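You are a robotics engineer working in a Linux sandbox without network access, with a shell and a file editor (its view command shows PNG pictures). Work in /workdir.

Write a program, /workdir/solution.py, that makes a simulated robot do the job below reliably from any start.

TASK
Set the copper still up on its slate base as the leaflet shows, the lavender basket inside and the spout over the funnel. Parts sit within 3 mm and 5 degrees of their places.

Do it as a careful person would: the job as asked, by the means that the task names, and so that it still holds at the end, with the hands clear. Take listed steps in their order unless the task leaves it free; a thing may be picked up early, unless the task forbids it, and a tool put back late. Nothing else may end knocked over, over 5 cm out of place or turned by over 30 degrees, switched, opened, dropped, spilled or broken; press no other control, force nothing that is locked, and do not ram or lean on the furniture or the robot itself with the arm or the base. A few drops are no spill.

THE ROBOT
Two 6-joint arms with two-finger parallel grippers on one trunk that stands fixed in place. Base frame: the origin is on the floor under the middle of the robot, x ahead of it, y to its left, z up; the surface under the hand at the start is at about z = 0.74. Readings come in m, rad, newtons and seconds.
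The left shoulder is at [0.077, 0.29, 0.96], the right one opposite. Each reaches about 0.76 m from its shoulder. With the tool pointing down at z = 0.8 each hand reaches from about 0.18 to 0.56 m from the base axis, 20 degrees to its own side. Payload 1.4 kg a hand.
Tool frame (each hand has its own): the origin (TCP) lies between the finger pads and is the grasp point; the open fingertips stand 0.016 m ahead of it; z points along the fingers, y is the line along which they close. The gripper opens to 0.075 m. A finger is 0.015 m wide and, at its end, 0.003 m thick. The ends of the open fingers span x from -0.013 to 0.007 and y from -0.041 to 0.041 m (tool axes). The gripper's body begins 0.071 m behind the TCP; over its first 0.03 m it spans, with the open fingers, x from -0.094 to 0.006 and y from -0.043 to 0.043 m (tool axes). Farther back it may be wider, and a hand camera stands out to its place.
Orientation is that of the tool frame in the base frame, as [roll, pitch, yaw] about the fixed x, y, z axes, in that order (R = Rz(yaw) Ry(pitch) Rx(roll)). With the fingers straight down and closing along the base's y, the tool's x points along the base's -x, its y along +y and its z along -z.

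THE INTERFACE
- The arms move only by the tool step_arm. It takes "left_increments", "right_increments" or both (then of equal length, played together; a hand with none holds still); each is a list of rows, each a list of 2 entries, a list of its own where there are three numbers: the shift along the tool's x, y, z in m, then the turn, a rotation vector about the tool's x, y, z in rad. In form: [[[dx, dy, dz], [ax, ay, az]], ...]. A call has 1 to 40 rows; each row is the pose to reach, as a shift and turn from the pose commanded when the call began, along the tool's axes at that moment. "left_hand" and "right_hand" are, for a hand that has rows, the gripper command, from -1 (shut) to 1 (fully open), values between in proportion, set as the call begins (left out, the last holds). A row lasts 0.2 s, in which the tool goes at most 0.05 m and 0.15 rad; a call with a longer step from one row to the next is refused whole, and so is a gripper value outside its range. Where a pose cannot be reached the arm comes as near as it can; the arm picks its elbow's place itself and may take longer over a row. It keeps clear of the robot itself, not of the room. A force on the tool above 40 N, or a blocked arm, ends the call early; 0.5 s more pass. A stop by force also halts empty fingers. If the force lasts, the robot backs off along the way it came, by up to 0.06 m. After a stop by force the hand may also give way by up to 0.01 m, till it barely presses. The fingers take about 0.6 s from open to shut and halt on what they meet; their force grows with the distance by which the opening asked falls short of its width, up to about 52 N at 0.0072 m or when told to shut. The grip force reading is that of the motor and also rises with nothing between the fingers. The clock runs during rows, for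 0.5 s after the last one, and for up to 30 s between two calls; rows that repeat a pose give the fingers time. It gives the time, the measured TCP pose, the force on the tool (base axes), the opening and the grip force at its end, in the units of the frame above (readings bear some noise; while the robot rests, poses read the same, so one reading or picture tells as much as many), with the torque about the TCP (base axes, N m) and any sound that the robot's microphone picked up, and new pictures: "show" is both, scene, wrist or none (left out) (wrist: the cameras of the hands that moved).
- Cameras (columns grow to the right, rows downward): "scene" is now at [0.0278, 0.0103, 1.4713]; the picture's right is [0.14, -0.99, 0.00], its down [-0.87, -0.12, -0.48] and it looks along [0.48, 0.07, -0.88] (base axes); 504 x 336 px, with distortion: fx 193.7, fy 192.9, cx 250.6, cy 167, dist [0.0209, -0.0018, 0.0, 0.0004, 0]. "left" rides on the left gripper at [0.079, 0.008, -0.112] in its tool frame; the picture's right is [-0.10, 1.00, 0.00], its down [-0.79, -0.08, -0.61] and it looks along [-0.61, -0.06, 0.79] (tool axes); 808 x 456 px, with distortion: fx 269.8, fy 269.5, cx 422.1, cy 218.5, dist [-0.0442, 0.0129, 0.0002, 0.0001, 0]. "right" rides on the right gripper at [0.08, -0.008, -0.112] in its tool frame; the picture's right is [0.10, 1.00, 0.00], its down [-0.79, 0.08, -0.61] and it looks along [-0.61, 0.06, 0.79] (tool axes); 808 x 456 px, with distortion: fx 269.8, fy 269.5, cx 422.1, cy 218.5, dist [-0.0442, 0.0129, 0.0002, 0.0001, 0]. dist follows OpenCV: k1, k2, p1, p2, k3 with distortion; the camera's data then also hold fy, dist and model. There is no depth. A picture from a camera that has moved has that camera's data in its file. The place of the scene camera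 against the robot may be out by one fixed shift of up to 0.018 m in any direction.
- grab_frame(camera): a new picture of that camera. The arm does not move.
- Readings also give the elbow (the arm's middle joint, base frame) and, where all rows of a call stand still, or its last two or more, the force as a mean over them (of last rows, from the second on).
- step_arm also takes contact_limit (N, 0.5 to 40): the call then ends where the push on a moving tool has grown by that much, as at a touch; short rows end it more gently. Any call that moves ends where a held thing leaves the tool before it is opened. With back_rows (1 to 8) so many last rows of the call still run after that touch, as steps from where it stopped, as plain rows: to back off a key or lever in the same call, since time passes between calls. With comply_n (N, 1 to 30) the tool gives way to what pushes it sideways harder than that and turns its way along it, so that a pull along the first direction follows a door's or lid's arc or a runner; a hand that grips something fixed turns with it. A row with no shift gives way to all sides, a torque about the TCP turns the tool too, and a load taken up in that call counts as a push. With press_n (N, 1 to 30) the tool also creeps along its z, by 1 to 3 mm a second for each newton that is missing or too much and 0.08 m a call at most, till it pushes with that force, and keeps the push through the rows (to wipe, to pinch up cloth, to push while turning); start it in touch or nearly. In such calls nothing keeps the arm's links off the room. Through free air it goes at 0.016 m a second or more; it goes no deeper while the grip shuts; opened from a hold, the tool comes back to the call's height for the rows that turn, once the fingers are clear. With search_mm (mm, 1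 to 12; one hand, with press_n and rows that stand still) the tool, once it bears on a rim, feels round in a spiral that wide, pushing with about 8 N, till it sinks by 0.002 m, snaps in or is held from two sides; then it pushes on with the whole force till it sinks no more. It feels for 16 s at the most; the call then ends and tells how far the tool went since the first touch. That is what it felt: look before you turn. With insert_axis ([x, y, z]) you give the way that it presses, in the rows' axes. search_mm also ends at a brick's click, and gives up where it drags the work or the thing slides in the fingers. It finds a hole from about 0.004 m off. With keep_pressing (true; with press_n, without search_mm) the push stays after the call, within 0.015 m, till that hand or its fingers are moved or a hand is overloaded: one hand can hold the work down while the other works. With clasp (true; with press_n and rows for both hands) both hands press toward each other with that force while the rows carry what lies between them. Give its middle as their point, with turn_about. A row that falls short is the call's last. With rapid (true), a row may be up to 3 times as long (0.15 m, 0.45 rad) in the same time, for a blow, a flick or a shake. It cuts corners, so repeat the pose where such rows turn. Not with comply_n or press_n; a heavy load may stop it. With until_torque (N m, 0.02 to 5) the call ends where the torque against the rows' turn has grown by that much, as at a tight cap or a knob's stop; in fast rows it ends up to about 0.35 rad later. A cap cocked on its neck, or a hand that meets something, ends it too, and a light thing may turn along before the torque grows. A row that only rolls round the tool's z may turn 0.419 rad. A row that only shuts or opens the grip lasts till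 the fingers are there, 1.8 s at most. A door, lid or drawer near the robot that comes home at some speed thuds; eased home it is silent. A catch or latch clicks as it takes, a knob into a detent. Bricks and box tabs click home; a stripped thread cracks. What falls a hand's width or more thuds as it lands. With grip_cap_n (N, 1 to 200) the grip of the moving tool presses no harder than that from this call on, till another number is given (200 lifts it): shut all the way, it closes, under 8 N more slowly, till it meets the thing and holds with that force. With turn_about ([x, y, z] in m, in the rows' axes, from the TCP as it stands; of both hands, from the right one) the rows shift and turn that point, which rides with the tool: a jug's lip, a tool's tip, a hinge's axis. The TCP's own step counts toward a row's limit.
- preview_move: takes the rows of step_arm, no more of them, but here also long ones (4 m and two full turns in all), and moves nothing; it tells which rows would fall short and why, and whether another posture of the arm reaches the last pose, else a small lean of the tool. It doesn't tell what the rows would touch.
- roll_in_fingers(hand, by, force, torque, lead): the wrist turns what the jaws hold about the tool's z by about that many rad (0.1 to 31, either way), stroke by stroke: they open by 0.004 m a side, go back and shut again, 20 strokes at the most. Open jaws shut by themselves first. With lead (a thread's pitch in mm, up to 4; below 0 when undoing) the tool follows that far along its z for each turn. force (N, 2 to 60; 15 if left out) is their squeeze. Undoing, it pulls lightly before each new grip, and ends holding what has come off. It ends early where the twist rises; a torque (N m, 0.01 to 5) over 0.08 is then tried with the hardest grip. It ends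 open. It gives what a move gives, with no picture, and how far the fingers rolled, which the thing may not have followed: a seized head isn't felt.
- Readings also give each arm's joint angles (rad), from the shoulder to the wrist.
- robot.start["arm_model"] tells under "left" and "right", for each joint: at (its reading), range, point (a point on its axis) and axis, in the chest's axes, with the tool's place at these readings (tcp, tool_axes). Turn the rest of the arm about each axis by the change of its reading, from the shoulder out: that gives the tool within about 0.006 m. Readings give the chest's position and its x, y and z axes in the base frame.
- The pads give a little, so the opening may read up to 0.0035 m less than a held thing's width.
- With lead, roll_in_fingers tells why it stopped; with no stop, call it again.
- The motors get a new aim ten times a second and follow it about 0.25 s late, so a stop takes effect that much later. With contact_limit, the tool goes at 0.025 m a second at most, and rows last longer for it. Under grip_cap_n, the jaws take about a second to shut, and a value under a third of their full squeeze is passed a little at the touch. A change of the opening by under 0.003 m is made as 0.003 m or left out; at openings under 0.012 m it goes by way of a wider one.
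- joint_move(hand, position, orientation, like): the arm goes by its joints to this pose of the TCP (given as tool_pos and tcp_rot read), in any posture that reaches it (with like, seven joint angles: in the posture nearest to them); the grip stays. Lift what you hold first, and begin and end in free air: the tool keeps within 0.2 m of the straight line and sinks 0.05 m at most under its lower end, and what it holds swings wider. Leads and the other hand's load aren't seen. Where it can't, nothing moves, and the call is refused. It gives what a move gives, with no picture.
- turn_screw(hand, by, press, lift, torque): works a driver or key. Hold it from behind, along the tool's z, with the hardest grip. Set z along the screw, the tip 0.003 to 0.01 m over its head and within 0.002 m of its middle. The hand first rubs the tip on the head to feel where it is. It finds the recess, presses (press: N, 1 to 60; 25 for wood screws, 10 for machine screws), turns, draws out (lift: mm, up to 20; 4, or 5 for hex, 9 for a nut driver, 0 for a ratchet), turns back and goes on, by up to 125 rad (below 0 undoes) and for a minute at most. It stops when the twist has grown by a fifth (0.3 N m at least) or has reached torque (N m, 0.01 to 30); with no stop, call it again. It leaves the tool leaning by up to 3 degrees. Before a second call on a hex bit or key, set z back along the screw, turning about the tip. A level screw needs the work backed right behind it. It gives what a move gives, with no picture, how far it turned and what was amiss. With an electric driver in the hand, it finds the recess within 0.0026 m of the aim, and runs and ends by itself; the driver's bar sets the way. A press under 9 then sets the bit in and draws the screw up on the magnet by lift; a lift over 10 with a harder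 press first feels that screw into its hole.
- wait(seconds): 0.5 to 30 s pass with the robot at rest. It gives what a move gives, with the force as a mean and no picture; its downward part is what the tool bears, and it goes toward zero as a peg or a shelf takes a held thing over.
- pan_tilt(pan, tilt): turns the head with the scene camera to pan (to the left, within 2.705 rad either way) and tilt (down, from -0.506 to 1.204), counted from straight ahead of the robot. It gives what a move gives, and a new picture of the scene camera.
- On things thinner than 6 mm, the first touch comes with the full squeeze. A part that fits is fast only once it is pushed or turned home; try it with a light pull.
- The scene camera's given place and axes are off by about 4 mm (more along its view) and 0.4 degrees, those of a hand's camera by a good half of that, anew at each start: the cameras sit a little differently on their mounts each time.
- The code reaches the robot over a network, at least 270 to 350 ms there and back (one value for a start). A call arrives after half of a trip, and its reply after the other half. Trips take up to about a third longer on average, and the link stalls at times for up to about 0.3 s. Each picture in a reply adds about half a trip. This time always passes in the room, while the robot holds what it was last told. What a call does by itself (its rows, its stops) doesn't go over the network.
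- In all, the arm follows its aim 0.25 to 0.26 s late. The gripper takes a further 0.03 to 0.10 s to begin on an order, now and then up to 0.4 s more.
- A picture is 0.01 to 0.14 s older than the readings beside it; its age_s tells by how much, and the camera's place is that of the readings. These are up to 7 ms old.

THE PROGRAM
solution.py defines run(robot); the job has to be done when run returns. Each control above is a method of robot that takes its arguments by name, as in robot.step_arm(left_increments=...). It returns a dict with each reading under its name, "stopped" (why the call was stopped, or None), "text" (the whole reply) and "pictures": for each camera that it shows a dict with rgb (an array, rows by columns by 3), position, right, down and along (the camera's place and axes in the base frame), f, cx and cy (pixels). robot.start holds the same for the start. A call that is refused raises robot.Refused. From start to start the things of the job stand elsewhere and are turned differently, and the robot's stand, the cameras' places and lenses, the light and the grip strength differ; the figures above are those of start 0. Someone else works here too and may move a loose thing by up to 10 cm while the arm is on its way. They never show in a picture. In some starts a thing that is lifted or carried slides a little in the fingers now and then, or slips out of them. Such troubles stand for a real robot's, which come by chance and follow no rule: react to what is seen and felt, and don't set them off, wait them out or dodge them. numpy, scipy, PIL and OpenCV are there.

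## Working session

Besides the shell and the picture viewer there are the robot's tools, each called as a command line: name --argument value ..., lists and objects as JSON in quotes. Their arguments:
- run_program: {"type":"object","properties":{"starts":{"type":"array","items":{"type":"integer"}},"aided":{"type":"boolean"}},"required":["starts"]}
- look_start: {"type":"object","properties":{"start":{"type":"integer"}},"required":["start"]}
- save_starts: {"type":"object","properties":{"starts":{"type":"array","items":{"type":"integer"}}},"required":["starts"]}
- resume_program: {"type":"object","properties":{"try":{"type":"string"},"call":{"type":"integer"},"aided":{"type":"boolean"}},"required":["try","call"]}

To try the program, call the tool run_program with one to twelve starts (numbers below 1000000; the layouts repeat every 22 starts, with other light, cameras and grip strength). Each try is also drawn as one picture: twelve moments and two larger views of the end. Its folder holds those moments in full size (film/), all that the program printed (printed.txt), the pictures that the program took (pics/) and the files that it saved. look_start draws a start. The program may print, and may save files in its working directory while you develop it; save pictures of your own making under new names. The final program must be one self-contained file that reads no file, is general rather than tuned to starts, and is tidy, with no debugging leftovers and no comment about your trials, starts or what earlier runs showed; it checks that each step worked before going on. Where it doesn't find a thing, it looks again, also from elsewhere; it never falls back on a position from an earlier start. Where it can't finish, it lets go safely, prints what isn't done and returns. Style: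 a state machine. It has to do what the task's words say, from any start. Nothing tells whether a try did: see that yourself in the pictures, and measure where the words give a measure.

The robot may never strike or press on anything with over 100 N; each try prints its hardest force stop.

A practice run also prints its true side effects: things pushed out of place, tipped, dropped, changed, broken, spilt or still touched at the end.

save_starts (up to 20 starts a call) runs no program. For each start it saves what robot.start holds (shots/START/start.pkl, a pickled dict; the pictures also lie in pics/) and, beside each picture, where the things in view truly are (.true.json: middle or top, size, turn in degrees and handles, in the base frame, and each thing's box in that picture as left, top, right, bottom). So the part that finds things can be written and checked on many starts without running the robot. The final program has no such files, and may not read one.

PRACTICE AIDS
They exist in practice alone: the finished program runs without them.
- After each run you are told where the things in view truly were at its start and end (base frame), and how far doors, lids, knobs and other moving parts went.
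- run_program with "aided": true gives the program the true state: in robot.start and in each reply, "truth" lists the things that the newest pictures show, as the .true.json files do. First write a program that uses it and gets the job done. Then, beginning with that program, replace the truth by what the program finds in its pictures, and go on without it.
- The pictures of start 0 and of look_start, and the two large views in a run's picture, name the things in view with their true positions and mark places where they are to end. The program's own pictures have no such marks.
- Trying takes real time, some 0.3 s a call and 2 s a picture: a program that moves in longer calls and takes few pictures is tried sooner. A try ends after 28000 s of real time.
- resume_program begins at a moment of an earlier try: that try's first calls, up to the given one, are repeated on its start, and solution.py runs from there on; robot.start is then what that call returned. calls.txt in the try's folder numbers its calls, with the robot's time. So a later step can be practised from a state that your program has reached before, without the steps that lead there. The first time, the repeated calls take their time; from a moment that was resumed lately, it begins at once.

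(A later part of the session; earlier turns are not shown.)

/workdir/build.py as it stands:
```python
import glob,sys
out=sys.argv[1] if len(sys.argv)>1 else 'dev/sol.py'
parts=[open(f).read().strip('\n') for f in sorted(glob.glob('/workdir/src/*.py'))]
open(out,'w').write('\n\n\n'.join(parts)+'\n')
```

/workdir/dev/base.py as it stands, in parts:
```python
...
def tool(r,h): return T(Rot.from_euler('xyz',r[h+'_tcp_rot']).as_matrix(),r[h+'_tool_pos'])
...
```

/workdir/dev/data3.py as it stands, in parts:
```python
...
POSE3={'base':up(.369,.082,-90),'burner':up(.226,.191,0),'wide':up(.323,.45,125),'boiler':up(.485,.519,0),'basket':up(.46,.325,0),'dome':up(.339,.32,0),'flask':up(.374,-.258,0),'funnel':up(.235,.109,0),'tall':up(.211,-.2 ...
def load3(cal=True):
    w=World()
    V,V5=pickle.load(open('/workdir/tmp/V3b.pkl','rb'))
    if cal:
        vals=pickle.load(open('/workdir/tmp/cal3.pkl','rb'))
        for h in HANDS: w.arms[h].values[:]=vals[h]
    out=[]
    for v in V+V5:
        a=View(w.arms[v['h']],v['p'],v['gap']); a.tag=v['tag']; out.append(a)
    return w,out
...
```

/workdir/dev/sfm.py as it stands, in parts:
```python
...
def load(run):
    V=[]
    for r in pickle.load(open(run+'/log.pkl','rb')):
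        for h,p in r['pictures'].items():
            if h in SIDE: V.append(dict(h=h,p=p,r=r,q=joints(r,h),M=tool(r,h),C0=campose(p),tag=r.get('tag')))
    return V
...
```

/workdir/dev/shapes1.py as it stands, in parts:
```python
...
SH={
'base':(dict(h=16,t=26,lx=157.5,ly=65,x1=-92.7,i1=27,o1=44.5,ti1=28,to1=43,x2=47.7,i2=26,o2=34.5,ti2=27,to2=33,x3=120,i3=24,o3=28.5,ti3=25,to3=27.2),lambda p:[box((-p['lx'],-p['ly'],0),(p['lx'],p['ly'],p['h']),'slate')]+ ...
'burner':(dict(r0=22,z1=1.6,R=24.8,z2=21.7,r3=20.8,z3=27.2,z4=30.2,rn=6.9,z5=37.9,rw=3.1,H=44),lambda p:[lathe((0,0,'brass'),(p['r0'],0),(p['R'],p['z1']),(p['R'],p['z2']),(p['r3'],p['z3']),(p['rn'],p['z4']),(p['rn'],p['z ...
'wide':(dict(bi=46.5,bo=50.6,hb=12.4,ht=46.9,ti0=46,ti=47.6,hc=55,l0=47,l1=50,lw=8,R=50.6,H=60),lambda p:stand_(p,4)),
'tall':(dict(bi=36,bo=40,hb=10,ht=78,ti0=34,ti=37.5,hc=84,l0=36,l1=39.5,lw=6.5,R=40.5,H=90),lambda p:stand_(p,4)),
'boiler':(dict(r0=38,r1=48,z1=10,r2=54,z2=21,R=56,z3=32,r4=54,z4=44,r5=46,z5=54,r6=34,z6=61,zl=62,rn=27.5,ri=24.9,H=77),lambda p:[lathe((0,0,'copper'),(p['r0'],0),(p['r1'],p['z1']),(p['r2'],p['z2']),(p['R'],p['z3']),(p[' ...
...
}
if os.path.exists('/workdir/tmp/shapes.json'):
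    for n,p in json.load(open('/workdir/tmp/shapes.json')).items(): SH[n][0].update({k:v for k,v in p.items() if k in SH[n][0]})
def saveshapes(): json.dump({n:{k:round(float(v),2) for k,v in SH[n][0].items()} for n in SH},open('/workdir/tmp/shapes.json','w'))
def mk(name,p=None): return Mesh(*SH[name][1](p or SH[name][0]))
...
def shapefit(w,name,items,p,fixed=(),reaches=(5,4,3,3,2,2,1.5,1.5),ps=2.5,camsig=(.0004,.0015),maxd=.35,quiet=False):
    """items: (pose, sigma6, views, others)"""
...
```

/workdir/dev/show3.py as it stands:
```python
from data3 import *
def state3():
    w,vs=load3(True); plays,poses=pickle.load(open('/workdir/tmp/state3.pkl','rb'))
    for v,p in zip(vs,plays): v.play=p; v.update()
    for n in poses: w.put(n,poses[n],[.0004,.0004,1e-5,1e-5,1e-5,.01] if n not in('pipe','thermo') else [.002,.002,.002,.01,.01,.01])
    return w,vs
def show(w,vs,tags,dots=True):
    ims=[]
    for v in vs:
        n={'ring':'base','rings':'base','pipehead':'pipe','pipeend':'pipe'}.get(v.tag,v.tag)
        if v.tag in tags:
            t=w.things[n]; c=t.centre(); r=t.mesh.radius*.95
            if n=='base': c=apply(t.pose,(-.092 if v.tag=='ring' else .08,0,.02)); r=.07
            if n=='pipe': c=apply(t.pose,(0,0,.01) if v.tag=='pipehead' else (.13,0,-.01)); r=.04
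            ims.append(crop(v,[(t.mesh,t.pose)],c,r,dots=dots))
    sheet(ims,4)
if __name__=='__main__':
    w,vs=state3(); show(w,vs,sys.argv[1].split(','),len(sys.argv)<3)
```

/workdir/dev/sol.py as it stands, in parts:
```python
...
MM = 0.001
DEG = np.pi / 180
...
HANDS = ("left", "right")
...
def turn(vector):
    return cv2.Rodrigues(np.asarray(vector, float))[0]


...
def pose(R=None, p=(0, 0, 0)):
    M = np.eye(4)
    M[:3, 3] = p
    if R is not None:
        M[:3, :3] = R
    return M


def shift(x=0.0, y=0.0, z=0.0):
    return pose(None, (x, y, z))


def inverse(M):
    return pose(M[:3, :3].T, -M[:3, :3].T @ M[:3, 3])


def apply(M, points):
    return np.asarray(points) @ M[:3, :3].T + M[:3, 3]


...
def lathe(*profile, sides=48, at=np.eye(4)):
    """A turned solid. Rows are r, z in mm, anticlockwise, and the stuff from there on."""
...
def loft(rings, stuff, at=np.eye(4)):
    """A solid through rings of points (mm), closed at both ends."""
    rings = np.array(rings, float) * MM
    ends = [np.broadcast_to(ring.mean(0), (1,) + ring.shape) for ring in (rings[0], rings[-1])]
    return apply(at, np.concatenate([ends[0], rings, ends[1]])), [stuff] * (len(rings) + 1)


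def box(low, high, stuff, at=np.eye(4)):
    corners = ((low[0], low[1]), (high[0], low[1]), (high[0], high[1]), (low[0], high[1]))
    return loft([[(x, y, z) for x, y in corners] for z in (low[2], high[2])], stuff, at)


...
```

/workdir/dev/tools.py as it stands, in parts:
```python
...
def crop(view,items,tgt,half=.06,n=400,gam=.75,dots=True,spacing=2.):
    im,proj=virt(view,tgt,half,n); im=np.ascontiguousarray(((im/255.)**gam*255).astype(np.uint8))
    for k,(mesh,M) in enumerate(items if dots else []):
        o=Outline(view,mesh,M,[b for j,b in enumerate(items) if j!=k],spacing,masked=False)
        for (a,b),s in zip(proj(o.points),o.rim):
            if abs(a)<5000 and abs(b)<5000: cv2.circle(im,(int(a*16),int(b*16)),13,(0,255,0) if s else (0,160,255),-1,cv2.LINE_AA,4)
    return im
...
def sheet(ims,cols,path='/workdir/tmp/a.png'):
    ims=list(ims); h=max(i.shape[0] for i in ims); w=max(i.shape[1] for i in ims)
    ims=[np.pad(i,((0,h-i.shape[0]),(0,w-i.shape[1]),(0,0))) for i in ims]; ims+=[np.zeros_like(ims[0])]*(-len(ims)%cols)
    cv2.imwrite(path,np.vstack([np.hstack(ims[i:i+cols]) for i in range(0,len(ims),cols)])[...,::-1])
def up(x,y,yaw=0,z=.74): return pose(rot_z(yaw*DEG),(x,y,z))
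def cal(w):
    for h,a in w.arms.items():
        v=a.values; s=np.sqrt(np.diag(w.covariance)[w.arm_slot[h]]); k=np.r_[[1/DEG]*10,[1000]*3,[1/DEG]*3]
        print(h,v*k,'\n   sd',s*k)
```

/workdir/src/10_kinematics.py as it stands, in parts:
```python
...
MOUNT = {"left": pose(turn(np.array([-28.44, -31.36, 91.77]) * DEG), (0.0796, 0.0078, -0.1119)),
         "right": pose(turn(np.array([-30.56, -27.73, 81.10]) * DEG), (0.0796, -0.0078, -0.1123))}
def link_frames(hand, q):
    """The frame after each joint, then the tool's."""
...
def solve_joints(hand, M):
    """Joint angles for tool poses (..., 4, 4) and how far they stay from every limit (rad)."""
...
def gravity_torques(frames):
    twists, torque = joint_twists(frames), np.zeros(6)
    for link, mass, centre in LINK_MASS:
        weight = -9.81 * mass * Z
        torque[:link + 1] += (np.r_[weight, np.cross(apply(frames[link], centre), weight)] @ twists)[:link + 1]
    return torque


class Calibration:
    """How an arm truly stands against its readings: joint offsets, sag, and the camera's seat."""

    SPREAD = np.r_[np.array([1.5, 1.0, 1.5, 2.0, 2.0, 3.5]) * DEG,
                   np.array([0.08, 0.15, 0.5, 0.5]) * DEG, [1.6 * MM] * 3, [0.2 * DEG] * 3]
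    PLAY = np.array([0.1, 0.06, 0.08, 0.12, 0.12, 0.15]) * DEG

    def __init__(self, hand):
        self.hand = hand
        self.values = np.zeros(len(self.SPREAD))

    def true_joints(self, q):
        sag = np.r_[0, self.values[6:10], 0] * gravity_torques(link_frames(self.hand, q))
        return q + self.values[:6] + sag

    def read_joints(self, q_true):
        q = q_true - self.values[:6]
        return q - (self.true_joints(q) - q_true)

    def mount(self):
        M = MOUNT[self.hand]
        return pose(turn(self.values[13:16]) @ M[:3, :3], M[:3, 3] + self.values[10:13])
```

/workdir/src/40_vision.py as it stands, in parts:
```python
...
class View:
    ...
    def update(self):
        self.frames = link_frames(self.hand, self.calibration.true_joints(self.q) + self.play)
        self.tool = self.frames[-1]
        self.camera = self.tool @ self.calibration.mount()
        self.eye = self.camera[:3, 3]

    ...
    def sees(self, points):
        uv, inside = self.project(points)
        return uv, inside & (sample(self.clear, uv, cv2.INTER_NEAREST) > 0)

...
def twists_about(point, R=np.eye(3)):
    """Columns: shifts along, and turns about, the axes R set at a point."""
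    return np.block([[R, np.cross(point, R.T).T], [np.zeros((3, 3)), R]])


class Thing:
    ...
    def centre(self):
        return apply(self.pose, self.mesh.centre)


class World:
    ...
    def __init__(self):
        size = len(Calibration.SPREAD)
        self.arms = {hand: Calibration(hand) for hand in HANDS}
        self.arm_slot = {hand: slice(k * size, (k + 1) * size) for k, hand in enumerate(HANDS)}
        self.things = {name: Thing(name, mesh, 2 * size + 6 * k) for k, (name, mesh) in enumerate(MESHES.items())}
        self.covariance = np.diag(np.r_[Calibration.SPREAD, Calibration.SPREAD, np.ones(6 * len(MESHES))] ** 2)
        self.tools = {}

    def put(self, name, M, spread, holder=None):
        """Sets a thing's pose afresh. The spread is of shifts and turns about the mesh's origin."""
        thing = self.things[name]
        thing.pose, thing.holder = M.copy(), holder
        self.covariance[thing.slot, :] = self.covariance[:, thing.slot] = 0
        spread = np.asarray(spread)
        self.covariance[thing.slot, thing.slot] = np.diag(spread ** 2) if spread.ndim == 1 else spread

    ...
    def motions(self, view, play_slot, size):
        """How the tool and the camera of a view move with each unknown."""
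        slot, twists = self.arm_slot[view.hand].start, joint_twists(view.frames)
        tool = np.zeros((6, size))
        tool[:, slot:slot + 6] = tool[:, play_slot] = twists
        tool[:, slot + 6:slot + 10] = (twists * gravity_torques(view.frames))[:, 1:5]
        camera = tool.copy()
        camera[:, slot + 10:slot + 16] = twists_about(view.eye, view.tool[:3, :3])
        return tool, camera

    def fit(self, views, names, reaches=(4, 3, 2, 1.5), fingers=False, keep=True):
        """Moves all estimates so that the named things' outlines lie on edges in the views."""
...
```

```bash
cd /workdir && python - <<'E'
p='/workdir/src/10_kinematics.py'
s=open(p).read()
a=s.index("class Calibration:")
s=s[:a]+'''class Calibration:
    """How an arm truly stands against its readings.

    The values are joint offsets (6), sag per torque (4), the camera's seat (6) and the shoulder's seat (6).
    """

    SPREAD = np.r_[np.array([1.0, 1.0, 1.5, 2.0, 2.0, 3.5]) * DEG, np.array([0.04, 0.08, 0.4, 0.4]) * DEG,
                   [1.8 * MM] * 3, [0.2 * DEG] * 3, [0.7 * MM] * 3, [0.05 * DEG] * 3]
    TRUNK_SPREAD = np.array([0, 0, 1.5 * MM, 0.6 * DEG, 0.6 * DEG, 0])
    PLAY = np.array([0.08, 0.05, 0.06, 0.1, 0.1, 0.12]) * DEG
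    CHEST = np.array([0, 0, 0.96])

    def __init__(self, hand):
        self.hand = hand
        self.values = np.zeros(len(self.SPREAD))

    def error(self, q):
        return self.values[:6] + np.r_[0, self.values[6:10], 0] * gravity_torques(link_frames(self.hand, q))

    def seat(self):
        return pose(turn(self.values[19:22]), self.CHEST + self.values[16:19]) @ shift(*-self.CHEST)

    def mount(self):
        M = MOUNT[self.hand]
        return pose(turn(self.values[13:16]) @ M[:3, :3], M[:3, 3] + self.values[10:13])

    def frames(self, q, play=0.0):
        """The true link frames at the joint readings q."""
        return self.seat() @ np.array(link_frames(self.hand, q + self.error(q) + play))

    def joints_for(self, M):
        """The joint readings at which the tool truly has the poses M, and their margin to the limits."""
        q, _ = solve_joints(self.hand, inverse(self.seat()) @ M)
        return q - self.error(q - self.values[:6])
'''
open(p,'w').write(s)
p='/workdir/src/40_vision.py'
s=open(p).read()
s=s.replace("self.frames = link_frames(self.hand, self.calibration.true_joints(self.q) + self.play)","self.frames = self.calibration.frames(self.q, self.play)")
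s=s.replace("""        self.tools = {}
""","""        seats = np.r_[16:22, size + 16:size + 22]
        self.covariance[np.ix_(seats, seats)] += np.tile(np.diag(Calibration.TRUNK_SPREAD ** 2), (2, 2))
        self.tools = {}
""")
s=s.replace("""        camera = tool.copy()
""","""        tool[:, slot + 16:slot + 22] = twists_about(Calibration.CHEST)
        camera = tool.copy()
""")
open(p,'w').write(s)
p='/workdir/dev/tools.py'
s=open(p).read()
s=s.replace("k=np.r_[[1/DEG]*10,[1000]*3,[1/DEG]*3]","k=np.r_[[1/DEG]*10,[1000]*3,[1/DEG]*3,[1000]*3,[1/DEG]*3]").replace("def cal(w):","def cal(w,sd=False):").replace("print(h,v*k,'\\n   sd',s*k)","print(h[0],*[(v*k)[a:b] for a,b in((0,6),(6,10),(10,13),(13,16),(16,19),(19,22))])\n        if sd: print('   sd',s*k)")
open(p,'w').write(s)
E
python build.py
cat > tmp/c10.py <<'E'
from data3 import *
Calibration.TRUNK_SPREAD=np.array([.01,.01,.005,.02,.02,.01])
old=pickle.load(open('/workdir/tmp/cal3.pkl','rb'))
w,vs=load3(False)
w.arms['left'].values[:]=np.r_[np.array([.44,.05,.23,-.99,.89,-4.9,.05,0,.53,.87])*DEG,old['left'][10:16],-.0033,.002,.0003,.1*DEG,-.68*DEG,0]
w.arms['right'].values[:]=np.r_[np.array([.22,.02,.34,-1.52,.53,-.74,.03,0.02,.39,.96])*DEG,old['right'][10:16],-.0036,.001,.0006,.07*DEG,-.63*DEG,0]
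plays,poses=pickle.load(open('/workdir/tmp/state3.pkl','rb'))
for n,M in poses.items():
    if n not in('pipe','thermo'): M[:3,3]=POSE3[n][:3,3]
    w.put(n,M,[.0002,.0002,1e-5,1e-5,1e-5,.003] if n not in('pipe','thermo') else [.002,.002,.002,.01,.01,.02])
use=[v for v in vs if v.tag not in('grip','own')]
for k in ('lx','ly','x1','x2','x3'): SH['base'][0][k]*=.996
w.things['base'].mesh=mk('base')
for it in range(3):
  for v in use: v.update()
  w.fit(use,list(SH),(5,4,3,2,1.5) if it==0 else (3,2,1.5),fingers=True,keep=False); cal(w); print(np.std([v.play for v in use],0)/DEG)
  print(*['%s %s'%(n,(t.pose[:2,3]-POSE3[n][:2,3])*1000) for n,t in w.things.items()])
  for n in SH:
    t=w.things[n]; near=[v for v in use if np.linalg.norm(v.eye-t.centre())<(.4 if n!='base' else .3) and v.sees(t.centre()[None])[1][0]]
    others=[(o.mesh,o.pose) for o in w.things.values() if o is not t]
    p=shapefit(w,n,[(t.pose,[1e-3,1e-3,1e-5,1e-5,1e-5,.02] if n not in('pipe','thermo') else [.002,.002,.002,.01,.01,.02],near,others)],SH[n][0],fixed=('H',) if n in('pipe','thermo') else (),reaches=(3,2,1.5),camsig=(.0003,.0007),quiet=it<2)
    SH[n][0].update(p); t.mesh=mk(n)
saveshapes()
pickle.dump({h:w.arms[h].values for h in HANDS},open('/workdir/tmp/cal3.pkl','wb'))
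pickle.dump(([v.play for v in vs],{n:t.pose for n,t in w.things.items()}),open('/workdir/tmp/state3.pkl','wb'))
E
time ./py tmp/c10.py;  ./py dev/show3.py boiler,pot,pipehead,pipeend,thermo
```

```text
l [ 0.48  0.03 -0.06 -0.85  0.87 -5.3 ] [0.05 0.03 0.49 1.11] [-1.79  1.38  2.44] [-0.    0.07  0.45] [-3.69  3.77 -1.67] [ 0.07 -0.79 -0.02]
r [ 0.21  0.04  0.49 -1.5   0.49 -0.44] [ 0.04 -0.01  0.49  1.29] [-2.8  -0.53  3.21] [ 0.01  0.06 -0.31] [-4.03  0.28  0.39] [ 0.07 -0.74 -0.03]
[0.08 0.04 0.05 0.08 0.06 0.1 ]
base [ 0.21 -0.56] burner [ 0.26 -0.46] wide [-0.33  1.13] tall [ 0.2  -0.51] boiler [0.14 0.85] basket [0.11 0.45] dome [-0.11  0.65] flask [-0.22 -0.67] funnel [-0.13  0.25] pot [-0.13 -1.13] pipe [ 0.37 -0.57] thermo [ 0.53 -1.91]
l [ 0.45  0.09  0.02 -0.96  0.85 -5.38] [0.04 0.03 0.47 1.12] [-1.74  1.46  2.44] [0.02 0.04 0.47] [-3.5   3.9  -1.13] [ 0.09 -0.76 -0.01]
r [ 0.21  0.09  0.79 -1.55  0.47 -0.45] [ 0.04 -0.07  0.52  1.32] [-2.74 -0.49  3.22] [ 0.02  0.02 -0.3 ] [-3.83 -0.16  0.72] [ 0.08 -0.72 -0.02]
[0.08 0.03 0.04 0.09 0.05 0.09]
base [ 0.33 -0.55] burner [ 0.18 -0.48] wide [-0.36  1.33] tall [ 0.34 -0.9 ] boiler [0.23 1.2 ] basket [-0.03  0.48] dome [-0.21  0.63] flask [-0.07 -1.04] funnel [-0.19  0.18] pot [-0.   -1.44] pipe [ 0.44 -0.74] thermo [ 0.53 -1.81]
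l [ 0.45  0.1   0.03 -0.94  0.86 -5.39] [0.05 0.03 0.47 1.15] [-1.72  1.48  2.45] [0.02 0.02 0.48] [-3.44  3.81 -1.14] [ 0.1  -0.77  0.  ]
r [ 0.21  0.06  0.94 -1.55  0.46 -0.44] [ 0.04 -0.1   0.54  1.32] [-2.71 -0.48  3.23] [ 0.02  0.01 -0.3 ] [-3.76 -0.4   0.71] [ 0.09 -0.71 -0.01]
[0.08 0.03 0.04 0.09 0.05 0.09]
base [ 0.34 -0.6 ] burner [ 0.12 -0.52] wide [-0.41  1.41] tall [ 0.39 -1.06] boiler [0.27 1.37] basket [-0.    0.53] dome [-0.21  0.67] flask [-0.01 -1.24] funnel [-0.24  0.11] pot [ 0.09 -1.62] pipe [ 0.49 -0.94] thermo [ 0.53 -1.88]
base rms 0.23 28 views dict(h=16.0, t=25.1, lx=157.7, ly=64.8, x1=-92.9, i1=27.2, o1=44.3, ti1=28.1, to1=43.1, x2=47.8, i2=25.8, o2=34.3, ti2=26.9, to2=33.0, x3=120.1, i3=23.9, o3=28.5, ti3=25.1, to3=27.2) loose: {}
burner rms 0.23 33 views dict(r0=23.9, z1=1.3, R=24.9, z2=21.5, r3=20.5, z3=27.4, z4=30.1, rn=7.0, z5=37.9, rw=3.1, H=43.9) loose: {'r3': np.float64(0.4), 'z3': np.float64(0.4)}
wide rms 0.21 14 views dict(bi=46.2, bo=50.3, hb=12.3, ht=46.7, ti0=46.2, ti=47.3, hc=58.2, l0=47.0, l1=49.6, lw=7.9, R=50.2, H=59.6) loose: {}
tall rms 0.22 12 views dict(bi=36.1, bo=40.2, hb=12.4, ht=76.7, ti0=36.2, ti=37.2, hc=88.4, l0=36.8, l1=39.4, lw=7.9, R=40.1, H=89.7) loose: {}
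boiler rms 0.20 9 views dict(r0=32.5, r1=50.9, z1=7.5, r2=53.7, z2=15.6, R=55.0, z3=29.4, r4=52.3, z4=43.1, r5=44.5, z5=54.6, r6=34.6, z6=60.2, zl=62.2, rn=28.9, ri=25.7, H=77.2) loose: {'r0': np.float64(2.5), 'z2': np.float64(1.0), 'z3': np.float64(0.6), 'z4': np.float64(0.5), 'r5': np.float64(0.4), 'z5': np.float64(0.5)}
basket rms 0.22 25 views dict(r0=12.7, z1=6.1, R=24.4, zf=33.7, zt=35.8, rf=28.0, rl=23.4, zl=40.0, rs=3.9, zk=44.7, rk=6.8, zc=56.4, rc=5.0, H=58.8) loose: {'r0': np.float64(1.8), 'zc': np.float64(0.4)}
dome rms 0.22 26 views dict(rb=34.0, zb=16.8, r1=39.5, z1=23.2, R=41.9, z2=32.8, r3=39.2, z3=42.8, r4=27.9, z4=53.2, rn=11.5, z5=63.0, ri=8.6, rh=6.7, zh=72.2, H=83.3) loose: {'zb': np.float64(0.4), 'r4': np.float64(0.6), 'z4': np.float64(0.5), 'zh': np.float64(2.0)}
flask rms 0.22 23 views dict(R=22.0, za=8.6, zb=25.4, zs=30.7, rn=11.5, zn=43.2, ri=7.9, H=55.0) loose: {}
funnel rms 0.19 34 views dict(rs=4.1, zs=3.7, zc=25.2, R=20.1, zb=30.8, Rb=20.3, ri=18.3, rh=3.7, zh=14.9, H=34.0) loose: {'zs': np.float64(0.4)}
pot rms 0.23 18 views dict(r0=26.3, z0=7.3, R=41.0, Hp=65.6, ri=37.8, rt=11.5, ti=8.6, H=89.7, zs=24.3, xs=72.4, zs1=19.7, zs2=8.6, rs=1.8) loose: {'r0': np.float64(0.8), 'zs2': np.float64(0.4)}
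pipe rms 0.24 35 views dict(rh=9.4, rc=10.3, hc=5.3, H=40.0, ri=6.3, zt=25.0, L=140.3, z1=5.9, rb=13.0, rt=6.0, ze=-24.9, re=10.4, he=4.9) loose: {'z1': np.float64(0.3), 'rb': np.float64(0.3), 'ze': np.float64(0.3)}
thermo rms 0.26 24 views dict(r0=0.7, z1=3.7, rs=1.7, zc=14.0, rc=9.2, zd=26.0, rg=5.9, zg=59.0, rt=3.8, H=62.0) loose: {'z1': np.float64(0.9), 'zg': np.float64(0.3)}
real	1m3.863s
user	1m1.148s
sys	0m2.643s
```

View /workdir/tmp/a.png

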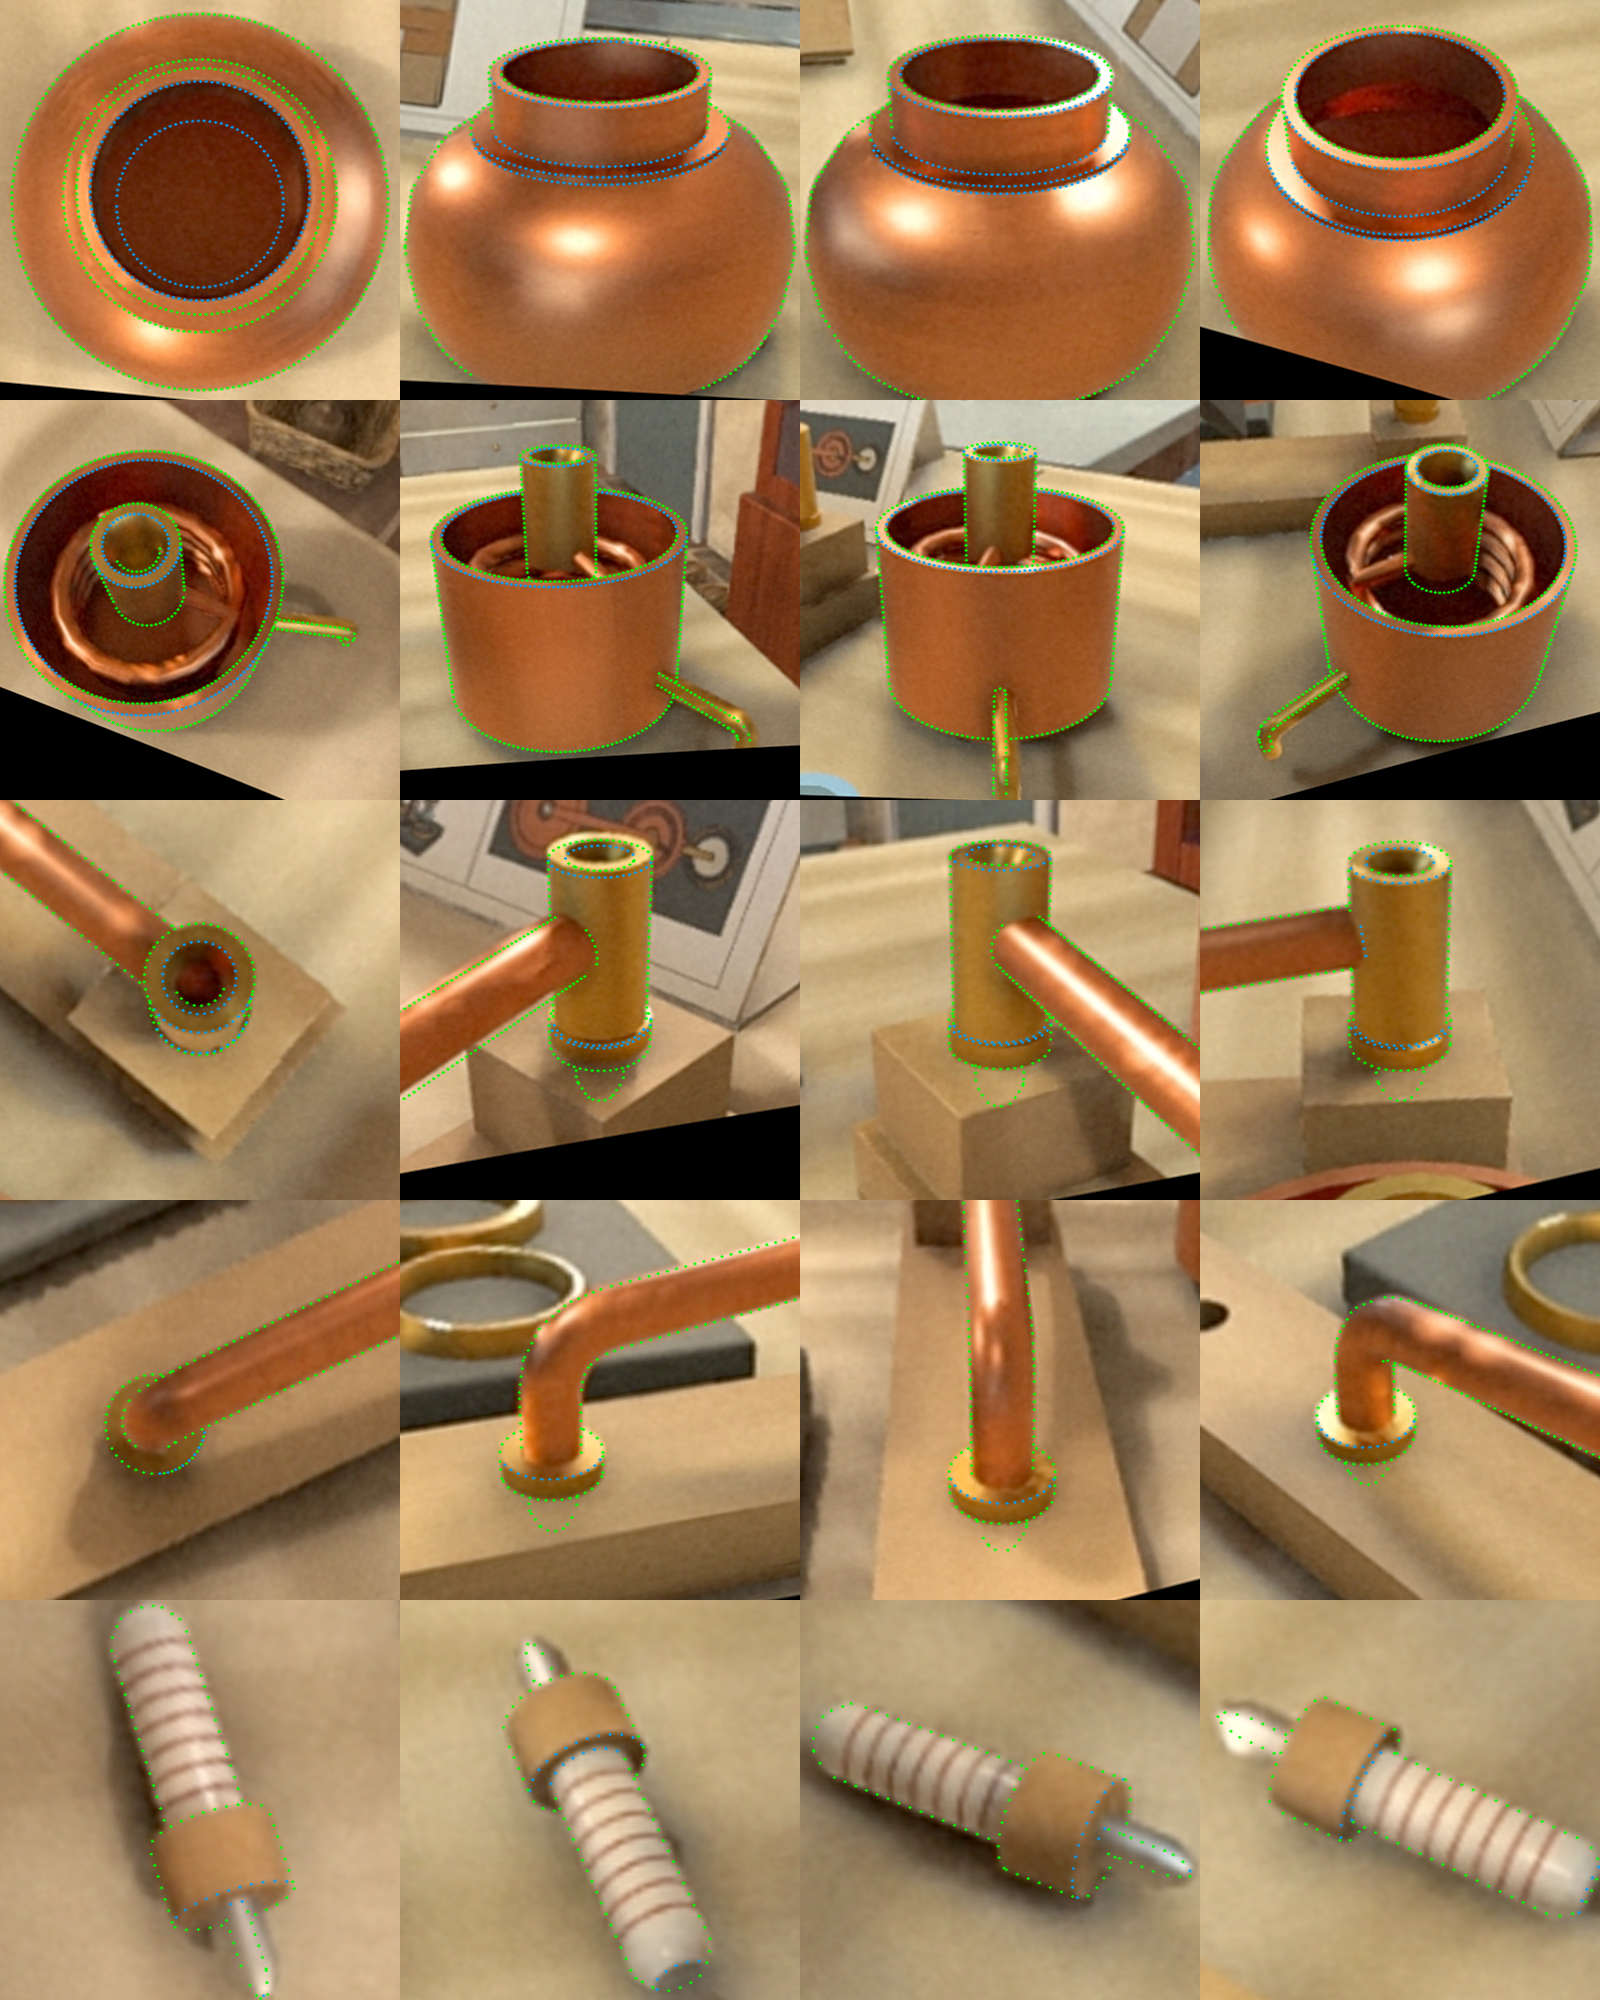

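```bash
cd /workdir
cat > tmp/c11.py <<'E'
from tools import *
ims=[]
for s in range(0,40,2):
    S=pickle.load(open(f'/workdir/shots/{s}/start.pkl','rb'))
    ims.append(cv2.resize(S['pictures']['right' if s%4 else 'left']['rgb'][::-1,::-1],None,fx=.5,fy=.5,interpolation=cv2.INTER_AREA))
sheet(ims,4)
for s in range(22):
    T={t['name']:t for f in glob.glob(f'/workdir/shots/{s}/pics/*.true.json') for t in json.load(open(f))['things']}
    o=[(n,t['centre'][:2],t['size'],t['yaw']) for n,t in T.items() if n in('leaflet','drilled oak block','label feeder')]
    print(s,*['%s %s %s'%(n[:4],c,y) for n,c,z,y in o],{tuple(z) for n,c,z,y in o if n=='leaflet'},[n for n in T if n not in ('leaflet','drilled oak block','label feeder')][12:])
E
./py tmp/c11.py
```

```text
0 dril [0.442, -0.103] -178.0 set() []
1 dril [0.418, -0.222] -180.0 set() []
2 dril [0.471, -0.057] -177.0 labe [0.386, 0.66] -90.0 set() ['address label', 'brown carton right bottom flap']
3 dril [0.368, -0.122] -180.0 leaf [0.673, 0.108] -89.0 {(0.42, 0.193, 0.265)} []
4 dril [0.466, -0.107] -178.0 labe [0.386, 0.61] -90.0 set() ['address label', 'brown carton right bottom flap']
5 dril [0.436, -0.269] -180.0 labe [0.336, 0.46] -90.0 leaf [0.727, -0.08] -91.0 {(0.42, 0.193, 0.265)} ['address label']
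6 labe [0.386, 0.41] -90.0 dril [0.468, -0.322] -180.0 set() ['address label', 'brown carton right bottom flap']
7 dril [0.368, -0.172] -180.0 labe [0.286, 0.56] -90.0 leaf [0.662, -0.077] -88.0 {(0.42, 0.193, 0.265)} ['address label']
8 dril [0.418, -0.272] -180.0 labe [0.336, 0.46] -90.0 set() ['address label']
9 dril [0.468, -0.222] -180.0 labe [0.386, 0.51] -90.0 set() ['address label']
10 dril [0.368, -0.122] -180.0 leaf [0.657, 0.099] -90.0 {(0.42, 0.193, 0.265)} []
11 dril [0.422, -0.08] -179.0 set() []
12 dril [0.418, -0.172] -180.0 leaf [0.732, 0.036] -90.0 labe [0.336, 0.56] -90.0 {(0.42, 0.193, 0.265)} ['address label']
13 dril [0.467, -0.172] -180.0 labe [0.386, 0.56] -90.0 set() ['address label', 'brown carton right bottom flap']
14 dril [0.37, -0.105] 179.0 leaf [0.681, 0.093] -89.0 {(0.42, 0.193, 0.265)} []
15 dril [0.367, -0.172] 180.0 leaf [0.674, 0.017] -90.0 {(0.42, 0.193, 0.265)} []
16 dril [0.381, -0.228] 179.0 leaf [0.664, -0.071] -91.0 {(0.42, 0.193, 0.265)} []
17 dril [0.431, -0.225] 179.0 leaf [0.726, 0.008] -92.0 {(0.42, 0.193, 0.265)} ['address label']
18 dril [0.368, -0.222] -180.0 leaf [0.678, 0.038] -89.0 {(0.42, 0.193, 0.265)} []
19 dril [0.455, -0.237] -179.0 set() ['address label']
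20 dril [0.368, -0.172] -180.0 leaf [0.675, 0.05] -89.0 {(0.42, 0.193, 0.265)} []
21 labe [0.436, 0.56] -90.0 dril [0.518, -0.172] -180.0 set() ['address label', 'brown carton right bottom flap']
```

View /workdir/tmp/a.png

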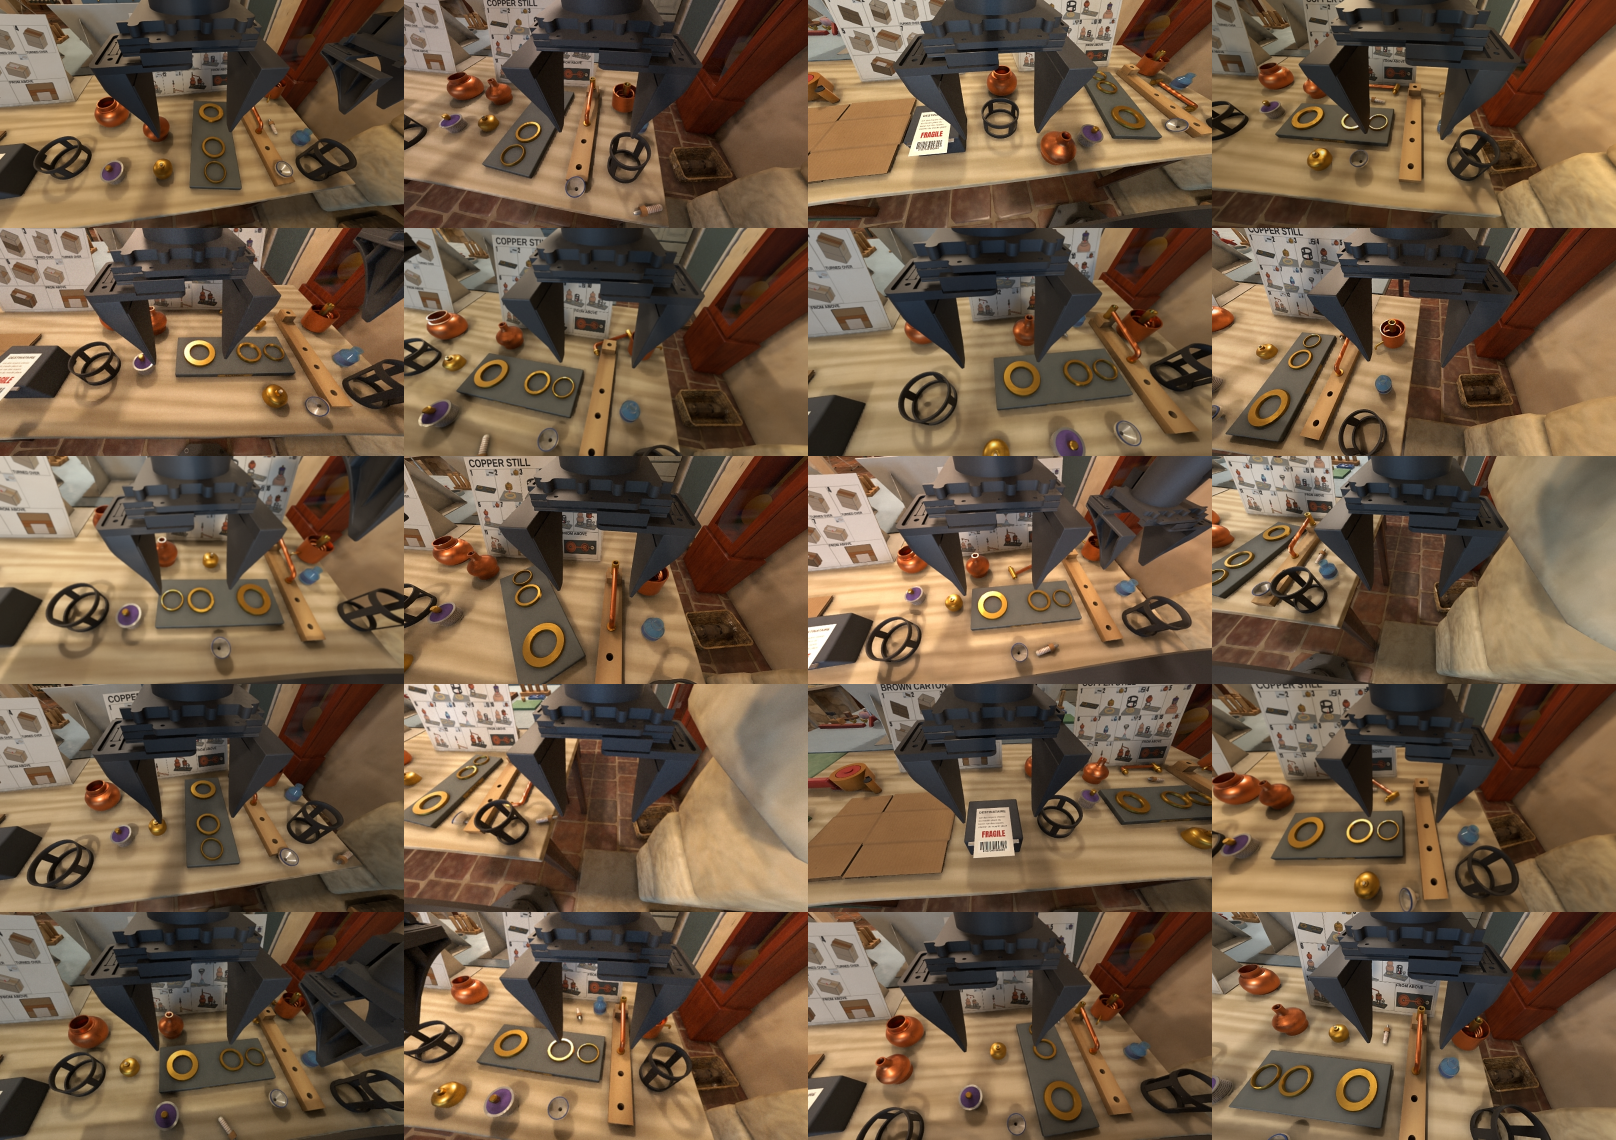

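```bash
cd /workdir && python - <<'E'
p='/workdir/dev/shapes1.py'
s=open(p).read()
s=s.replace("""}
if os.path""","""}
def hole(x,z,r): return lathe((0,z-1,'iron'),(r,z-1),(r,z+.1),(0,z+.1),sides=16,at=shift(x*MM))
EX={
'block':(dict(l=162.5,w=20,h=20,c0=-155,c1=-120,cw=17,H=45,x1=3,r1=6.5,x2=63,r2=6,x3=122,r3=7),lambda p:[box((-p['l'],-p['w'],0),(p['l'],p['w'],p['h']),'oak'),box((p['c0'],-p['cw'],p['h']),(p['c1'],p['cw'],p['H']),'oak')]+[hole(p['x'+k],p['h'],p['r'+k]) for k in '123']),
'leaflet':(dict(w=210,y0=-96,y1=0,H=265,y2=96),lambda p:[loft([[(x,p['y0'],0),(x,p['y2'],0),(x,p['y1'],p['H'])] for x in (-p['w'],p['w'])],'white')]),
'feeder':(dict(w=60,y0=-59,y1=59,z0=20,y2=30,H=75),lambda p:[loft([[(x,p['y0'],0),(x,p['y1'],0),(x,p['y1'],p['H']),(x,p['y2'],p['H']),(x,p['y0'],p['z0'])] for x in (-p['w'],p['w'])],'iron')]),
}
SH.update(EX)
if os.path""")
open(p,'w').write(s)
p='/workdir/dev/data3.py'
s=open(p).read()
s=s.replace("def load3(","POSE3.update(block=up(.368,-.122,180),leaflet=up(.673,.108,-89),feeder=up(.286,.61,-90))\ndef load3(")
open(p,'w').write(s)
E
cat > tmp/c12.py <<'E'
from show3 import *
w,vs=state3()
use=[v for v in vs if v.tag not in('grip','own')]
ims=[]
for n in EX:
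    w.put(n,POSE3[n],[1e-3]*6); t=w.things[n]
    near=[v for v in use if v.sees(apply(t.pose,t.mesh.corners))[1].mean()>.5]
    near.sort(key=lambda v:np.linalg.norm(v.eye-t.centre())); print(n,len(near))
    for v in near[:12:3]: ims.append(crop(v,[(t.mesh,t.pose)],t.centre(),t.mesh.radius*(1.1 if n!='block' else .9),spacing=4))
sheet(ims,4)
E
./py tmp/c12.py
```

```text
block 49
leaflet 27
feeder 25
```

View /workdir/tmp/a.png

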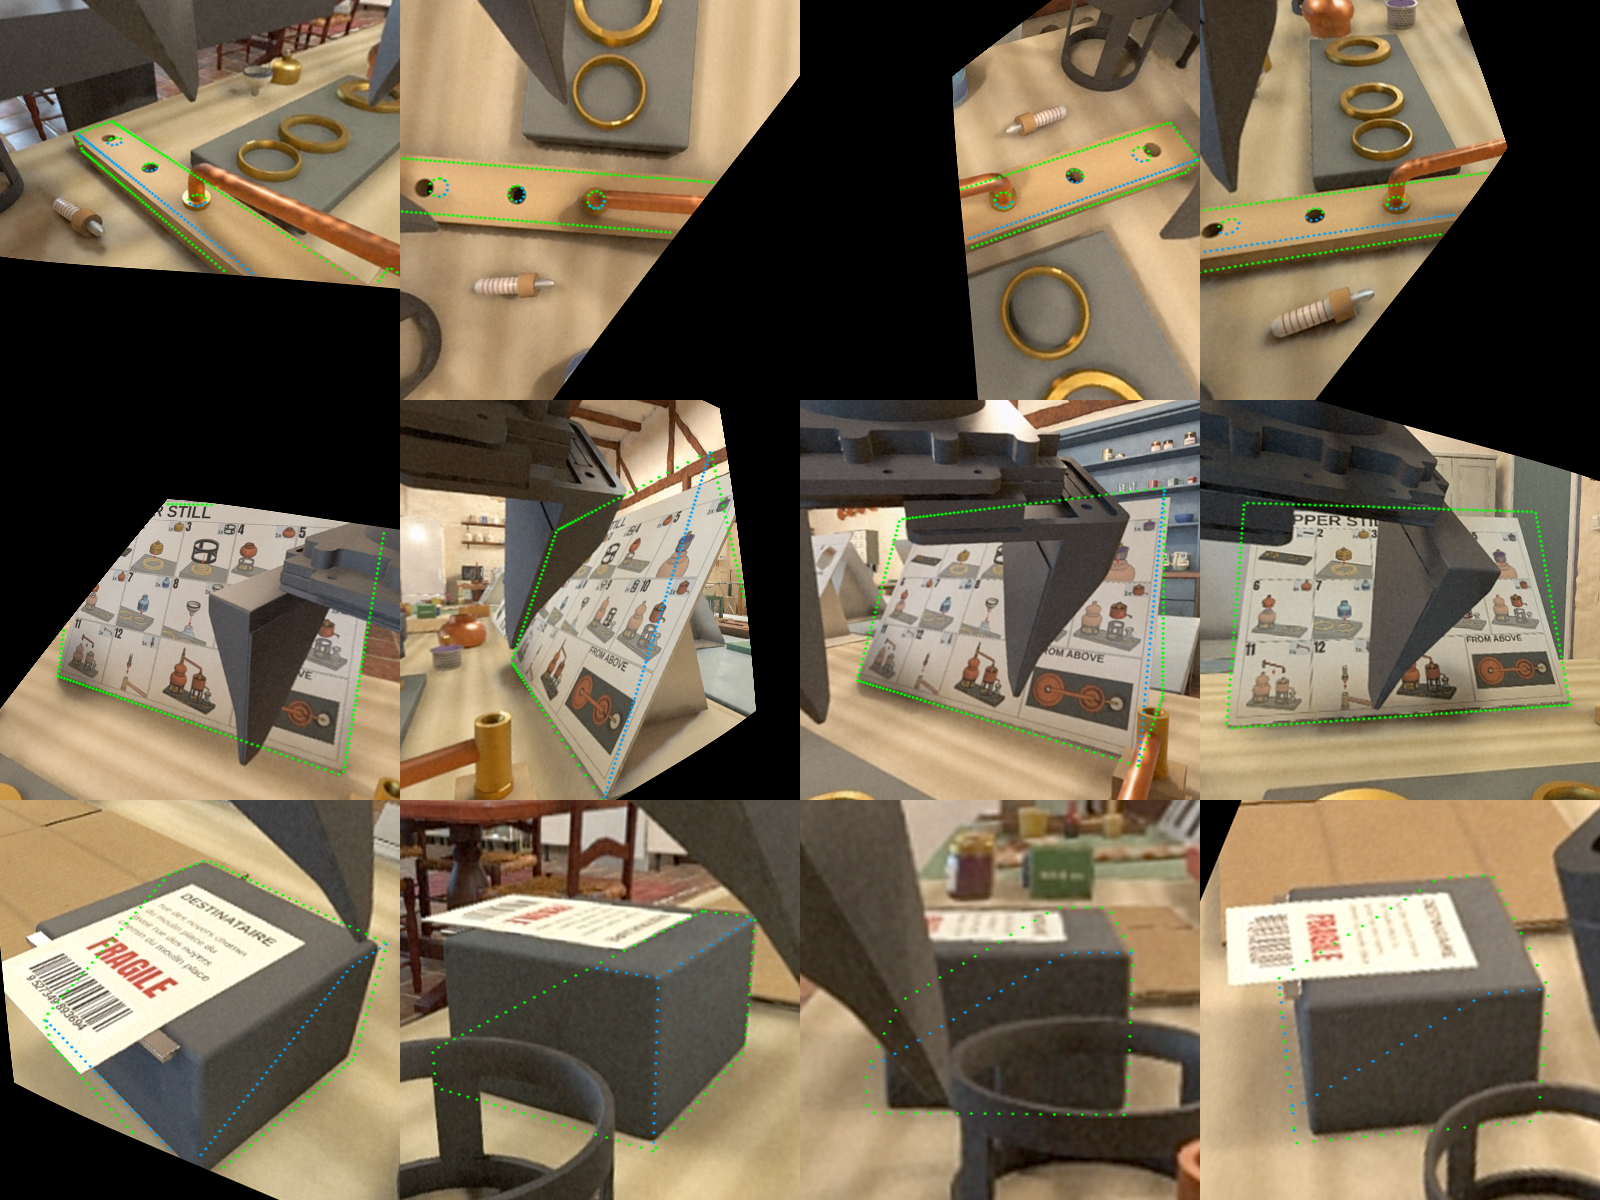

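```bash
cd /workdir && python - <<'E'
p='/workdir/dev/shapes1.py'
s=open(p).read()
a=s.index("'leaflet':(dict"); b=s.index("}\nSH.update")
s=s[:a]+"""'leaflet':(dict(w=210,y0=-96,y1=40,H=264,y2=96,w2=100),lambda p:[loft([[(x,p['y0'],0),(x,p['y0']+3,0),(x,p['y1']+3,p['H']),(x,p['y1'],p['H'])] for x in (-p['w'],p['w'])],'white')]),
'feeder':(dict(w=60,y0=-51,y1=59,H=75),lambda p:[box((-p['w'],p['y0'],0),(p['w'],p['y1'],p['H']),'iron')]),
"""+s[b:]
s=s.replace("x3=122","x3=134")
open(p,'w').write(s)
E
cat > tmp/c12.py <<'E'
from show3 import *
w,vs=state3()
use=[v for v in vs if v.tag not in('grip','own')]
ims=[]
for n in EX:
    w.put(n,POSE3[n],[1e-3]*6); t=w.things[n]
    near=[v for v in use if v.sees(apply(t.pose,t.mesh.corners))[1].mean()>.4]
    near.sort(key=lambda v:np.linalg.norm(v.eye-t.centre())); near=near[:30]
    others=[(o.mesh,o.pose) for o in w.things.values() if o is not t and o.pose is not None]
    p=shapefit(w,n,[(t.pose,[1e-3,1e-3,1e-5,1e-5,1e-5,.01],near,others)],SH[n][0],reaches=(8,6,4,3,2,1.5),camsig=(.0003,.0007),ps=5,fixed=('y2','w2'))
    t.mesh=mk(n,p); print(t.pose[:3,3]*1000)
    for v in (near[:12:3] if n!='block' else [v for v in use if v.tag=='pipehead']): ims.append(crop(v,[(t.mesh,t.pose)],t.centre() if n!='block' else apply(t.pose,(-.12,0,.02)),t.mesh.radius*(1.1 if n!='block' else .4),spacing=4))
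sheet(ims,4)
E
./py tmp/c12.py
```

```text
block rms 0.21 30 views dict(l=162.8, w=24.1, h=19.2, c0=-157.8, c1=-118.0, cw=19.9, H=44.1, x1=3.0, r1=6.5, x2=62.6, r2=7.0, x3=132.8, r3=7.0) loose: {'x1': np.float64(5.0), 'r1': np.float64(5.0)}
[ 367.68 -122.87  740.  ]
leaflet rms 0.30 30 views dict(w=210.7, y0=-93.3, y1=47.4, H=265.0, y2=96.0, w2=100.0) loose: {'y0': np.float64(1.0), 'y1': np.float64(1.0)}
[673.4  108.19 740.01]
feeder rms 0.22 30 views dict(w=59.6, y0=-50.9, y1=58.2, H=73.4) loose: {'y0': np.float64(1.0), 'y1': np.float64(1.0)}
[285.97 613.15 740.  ]
```

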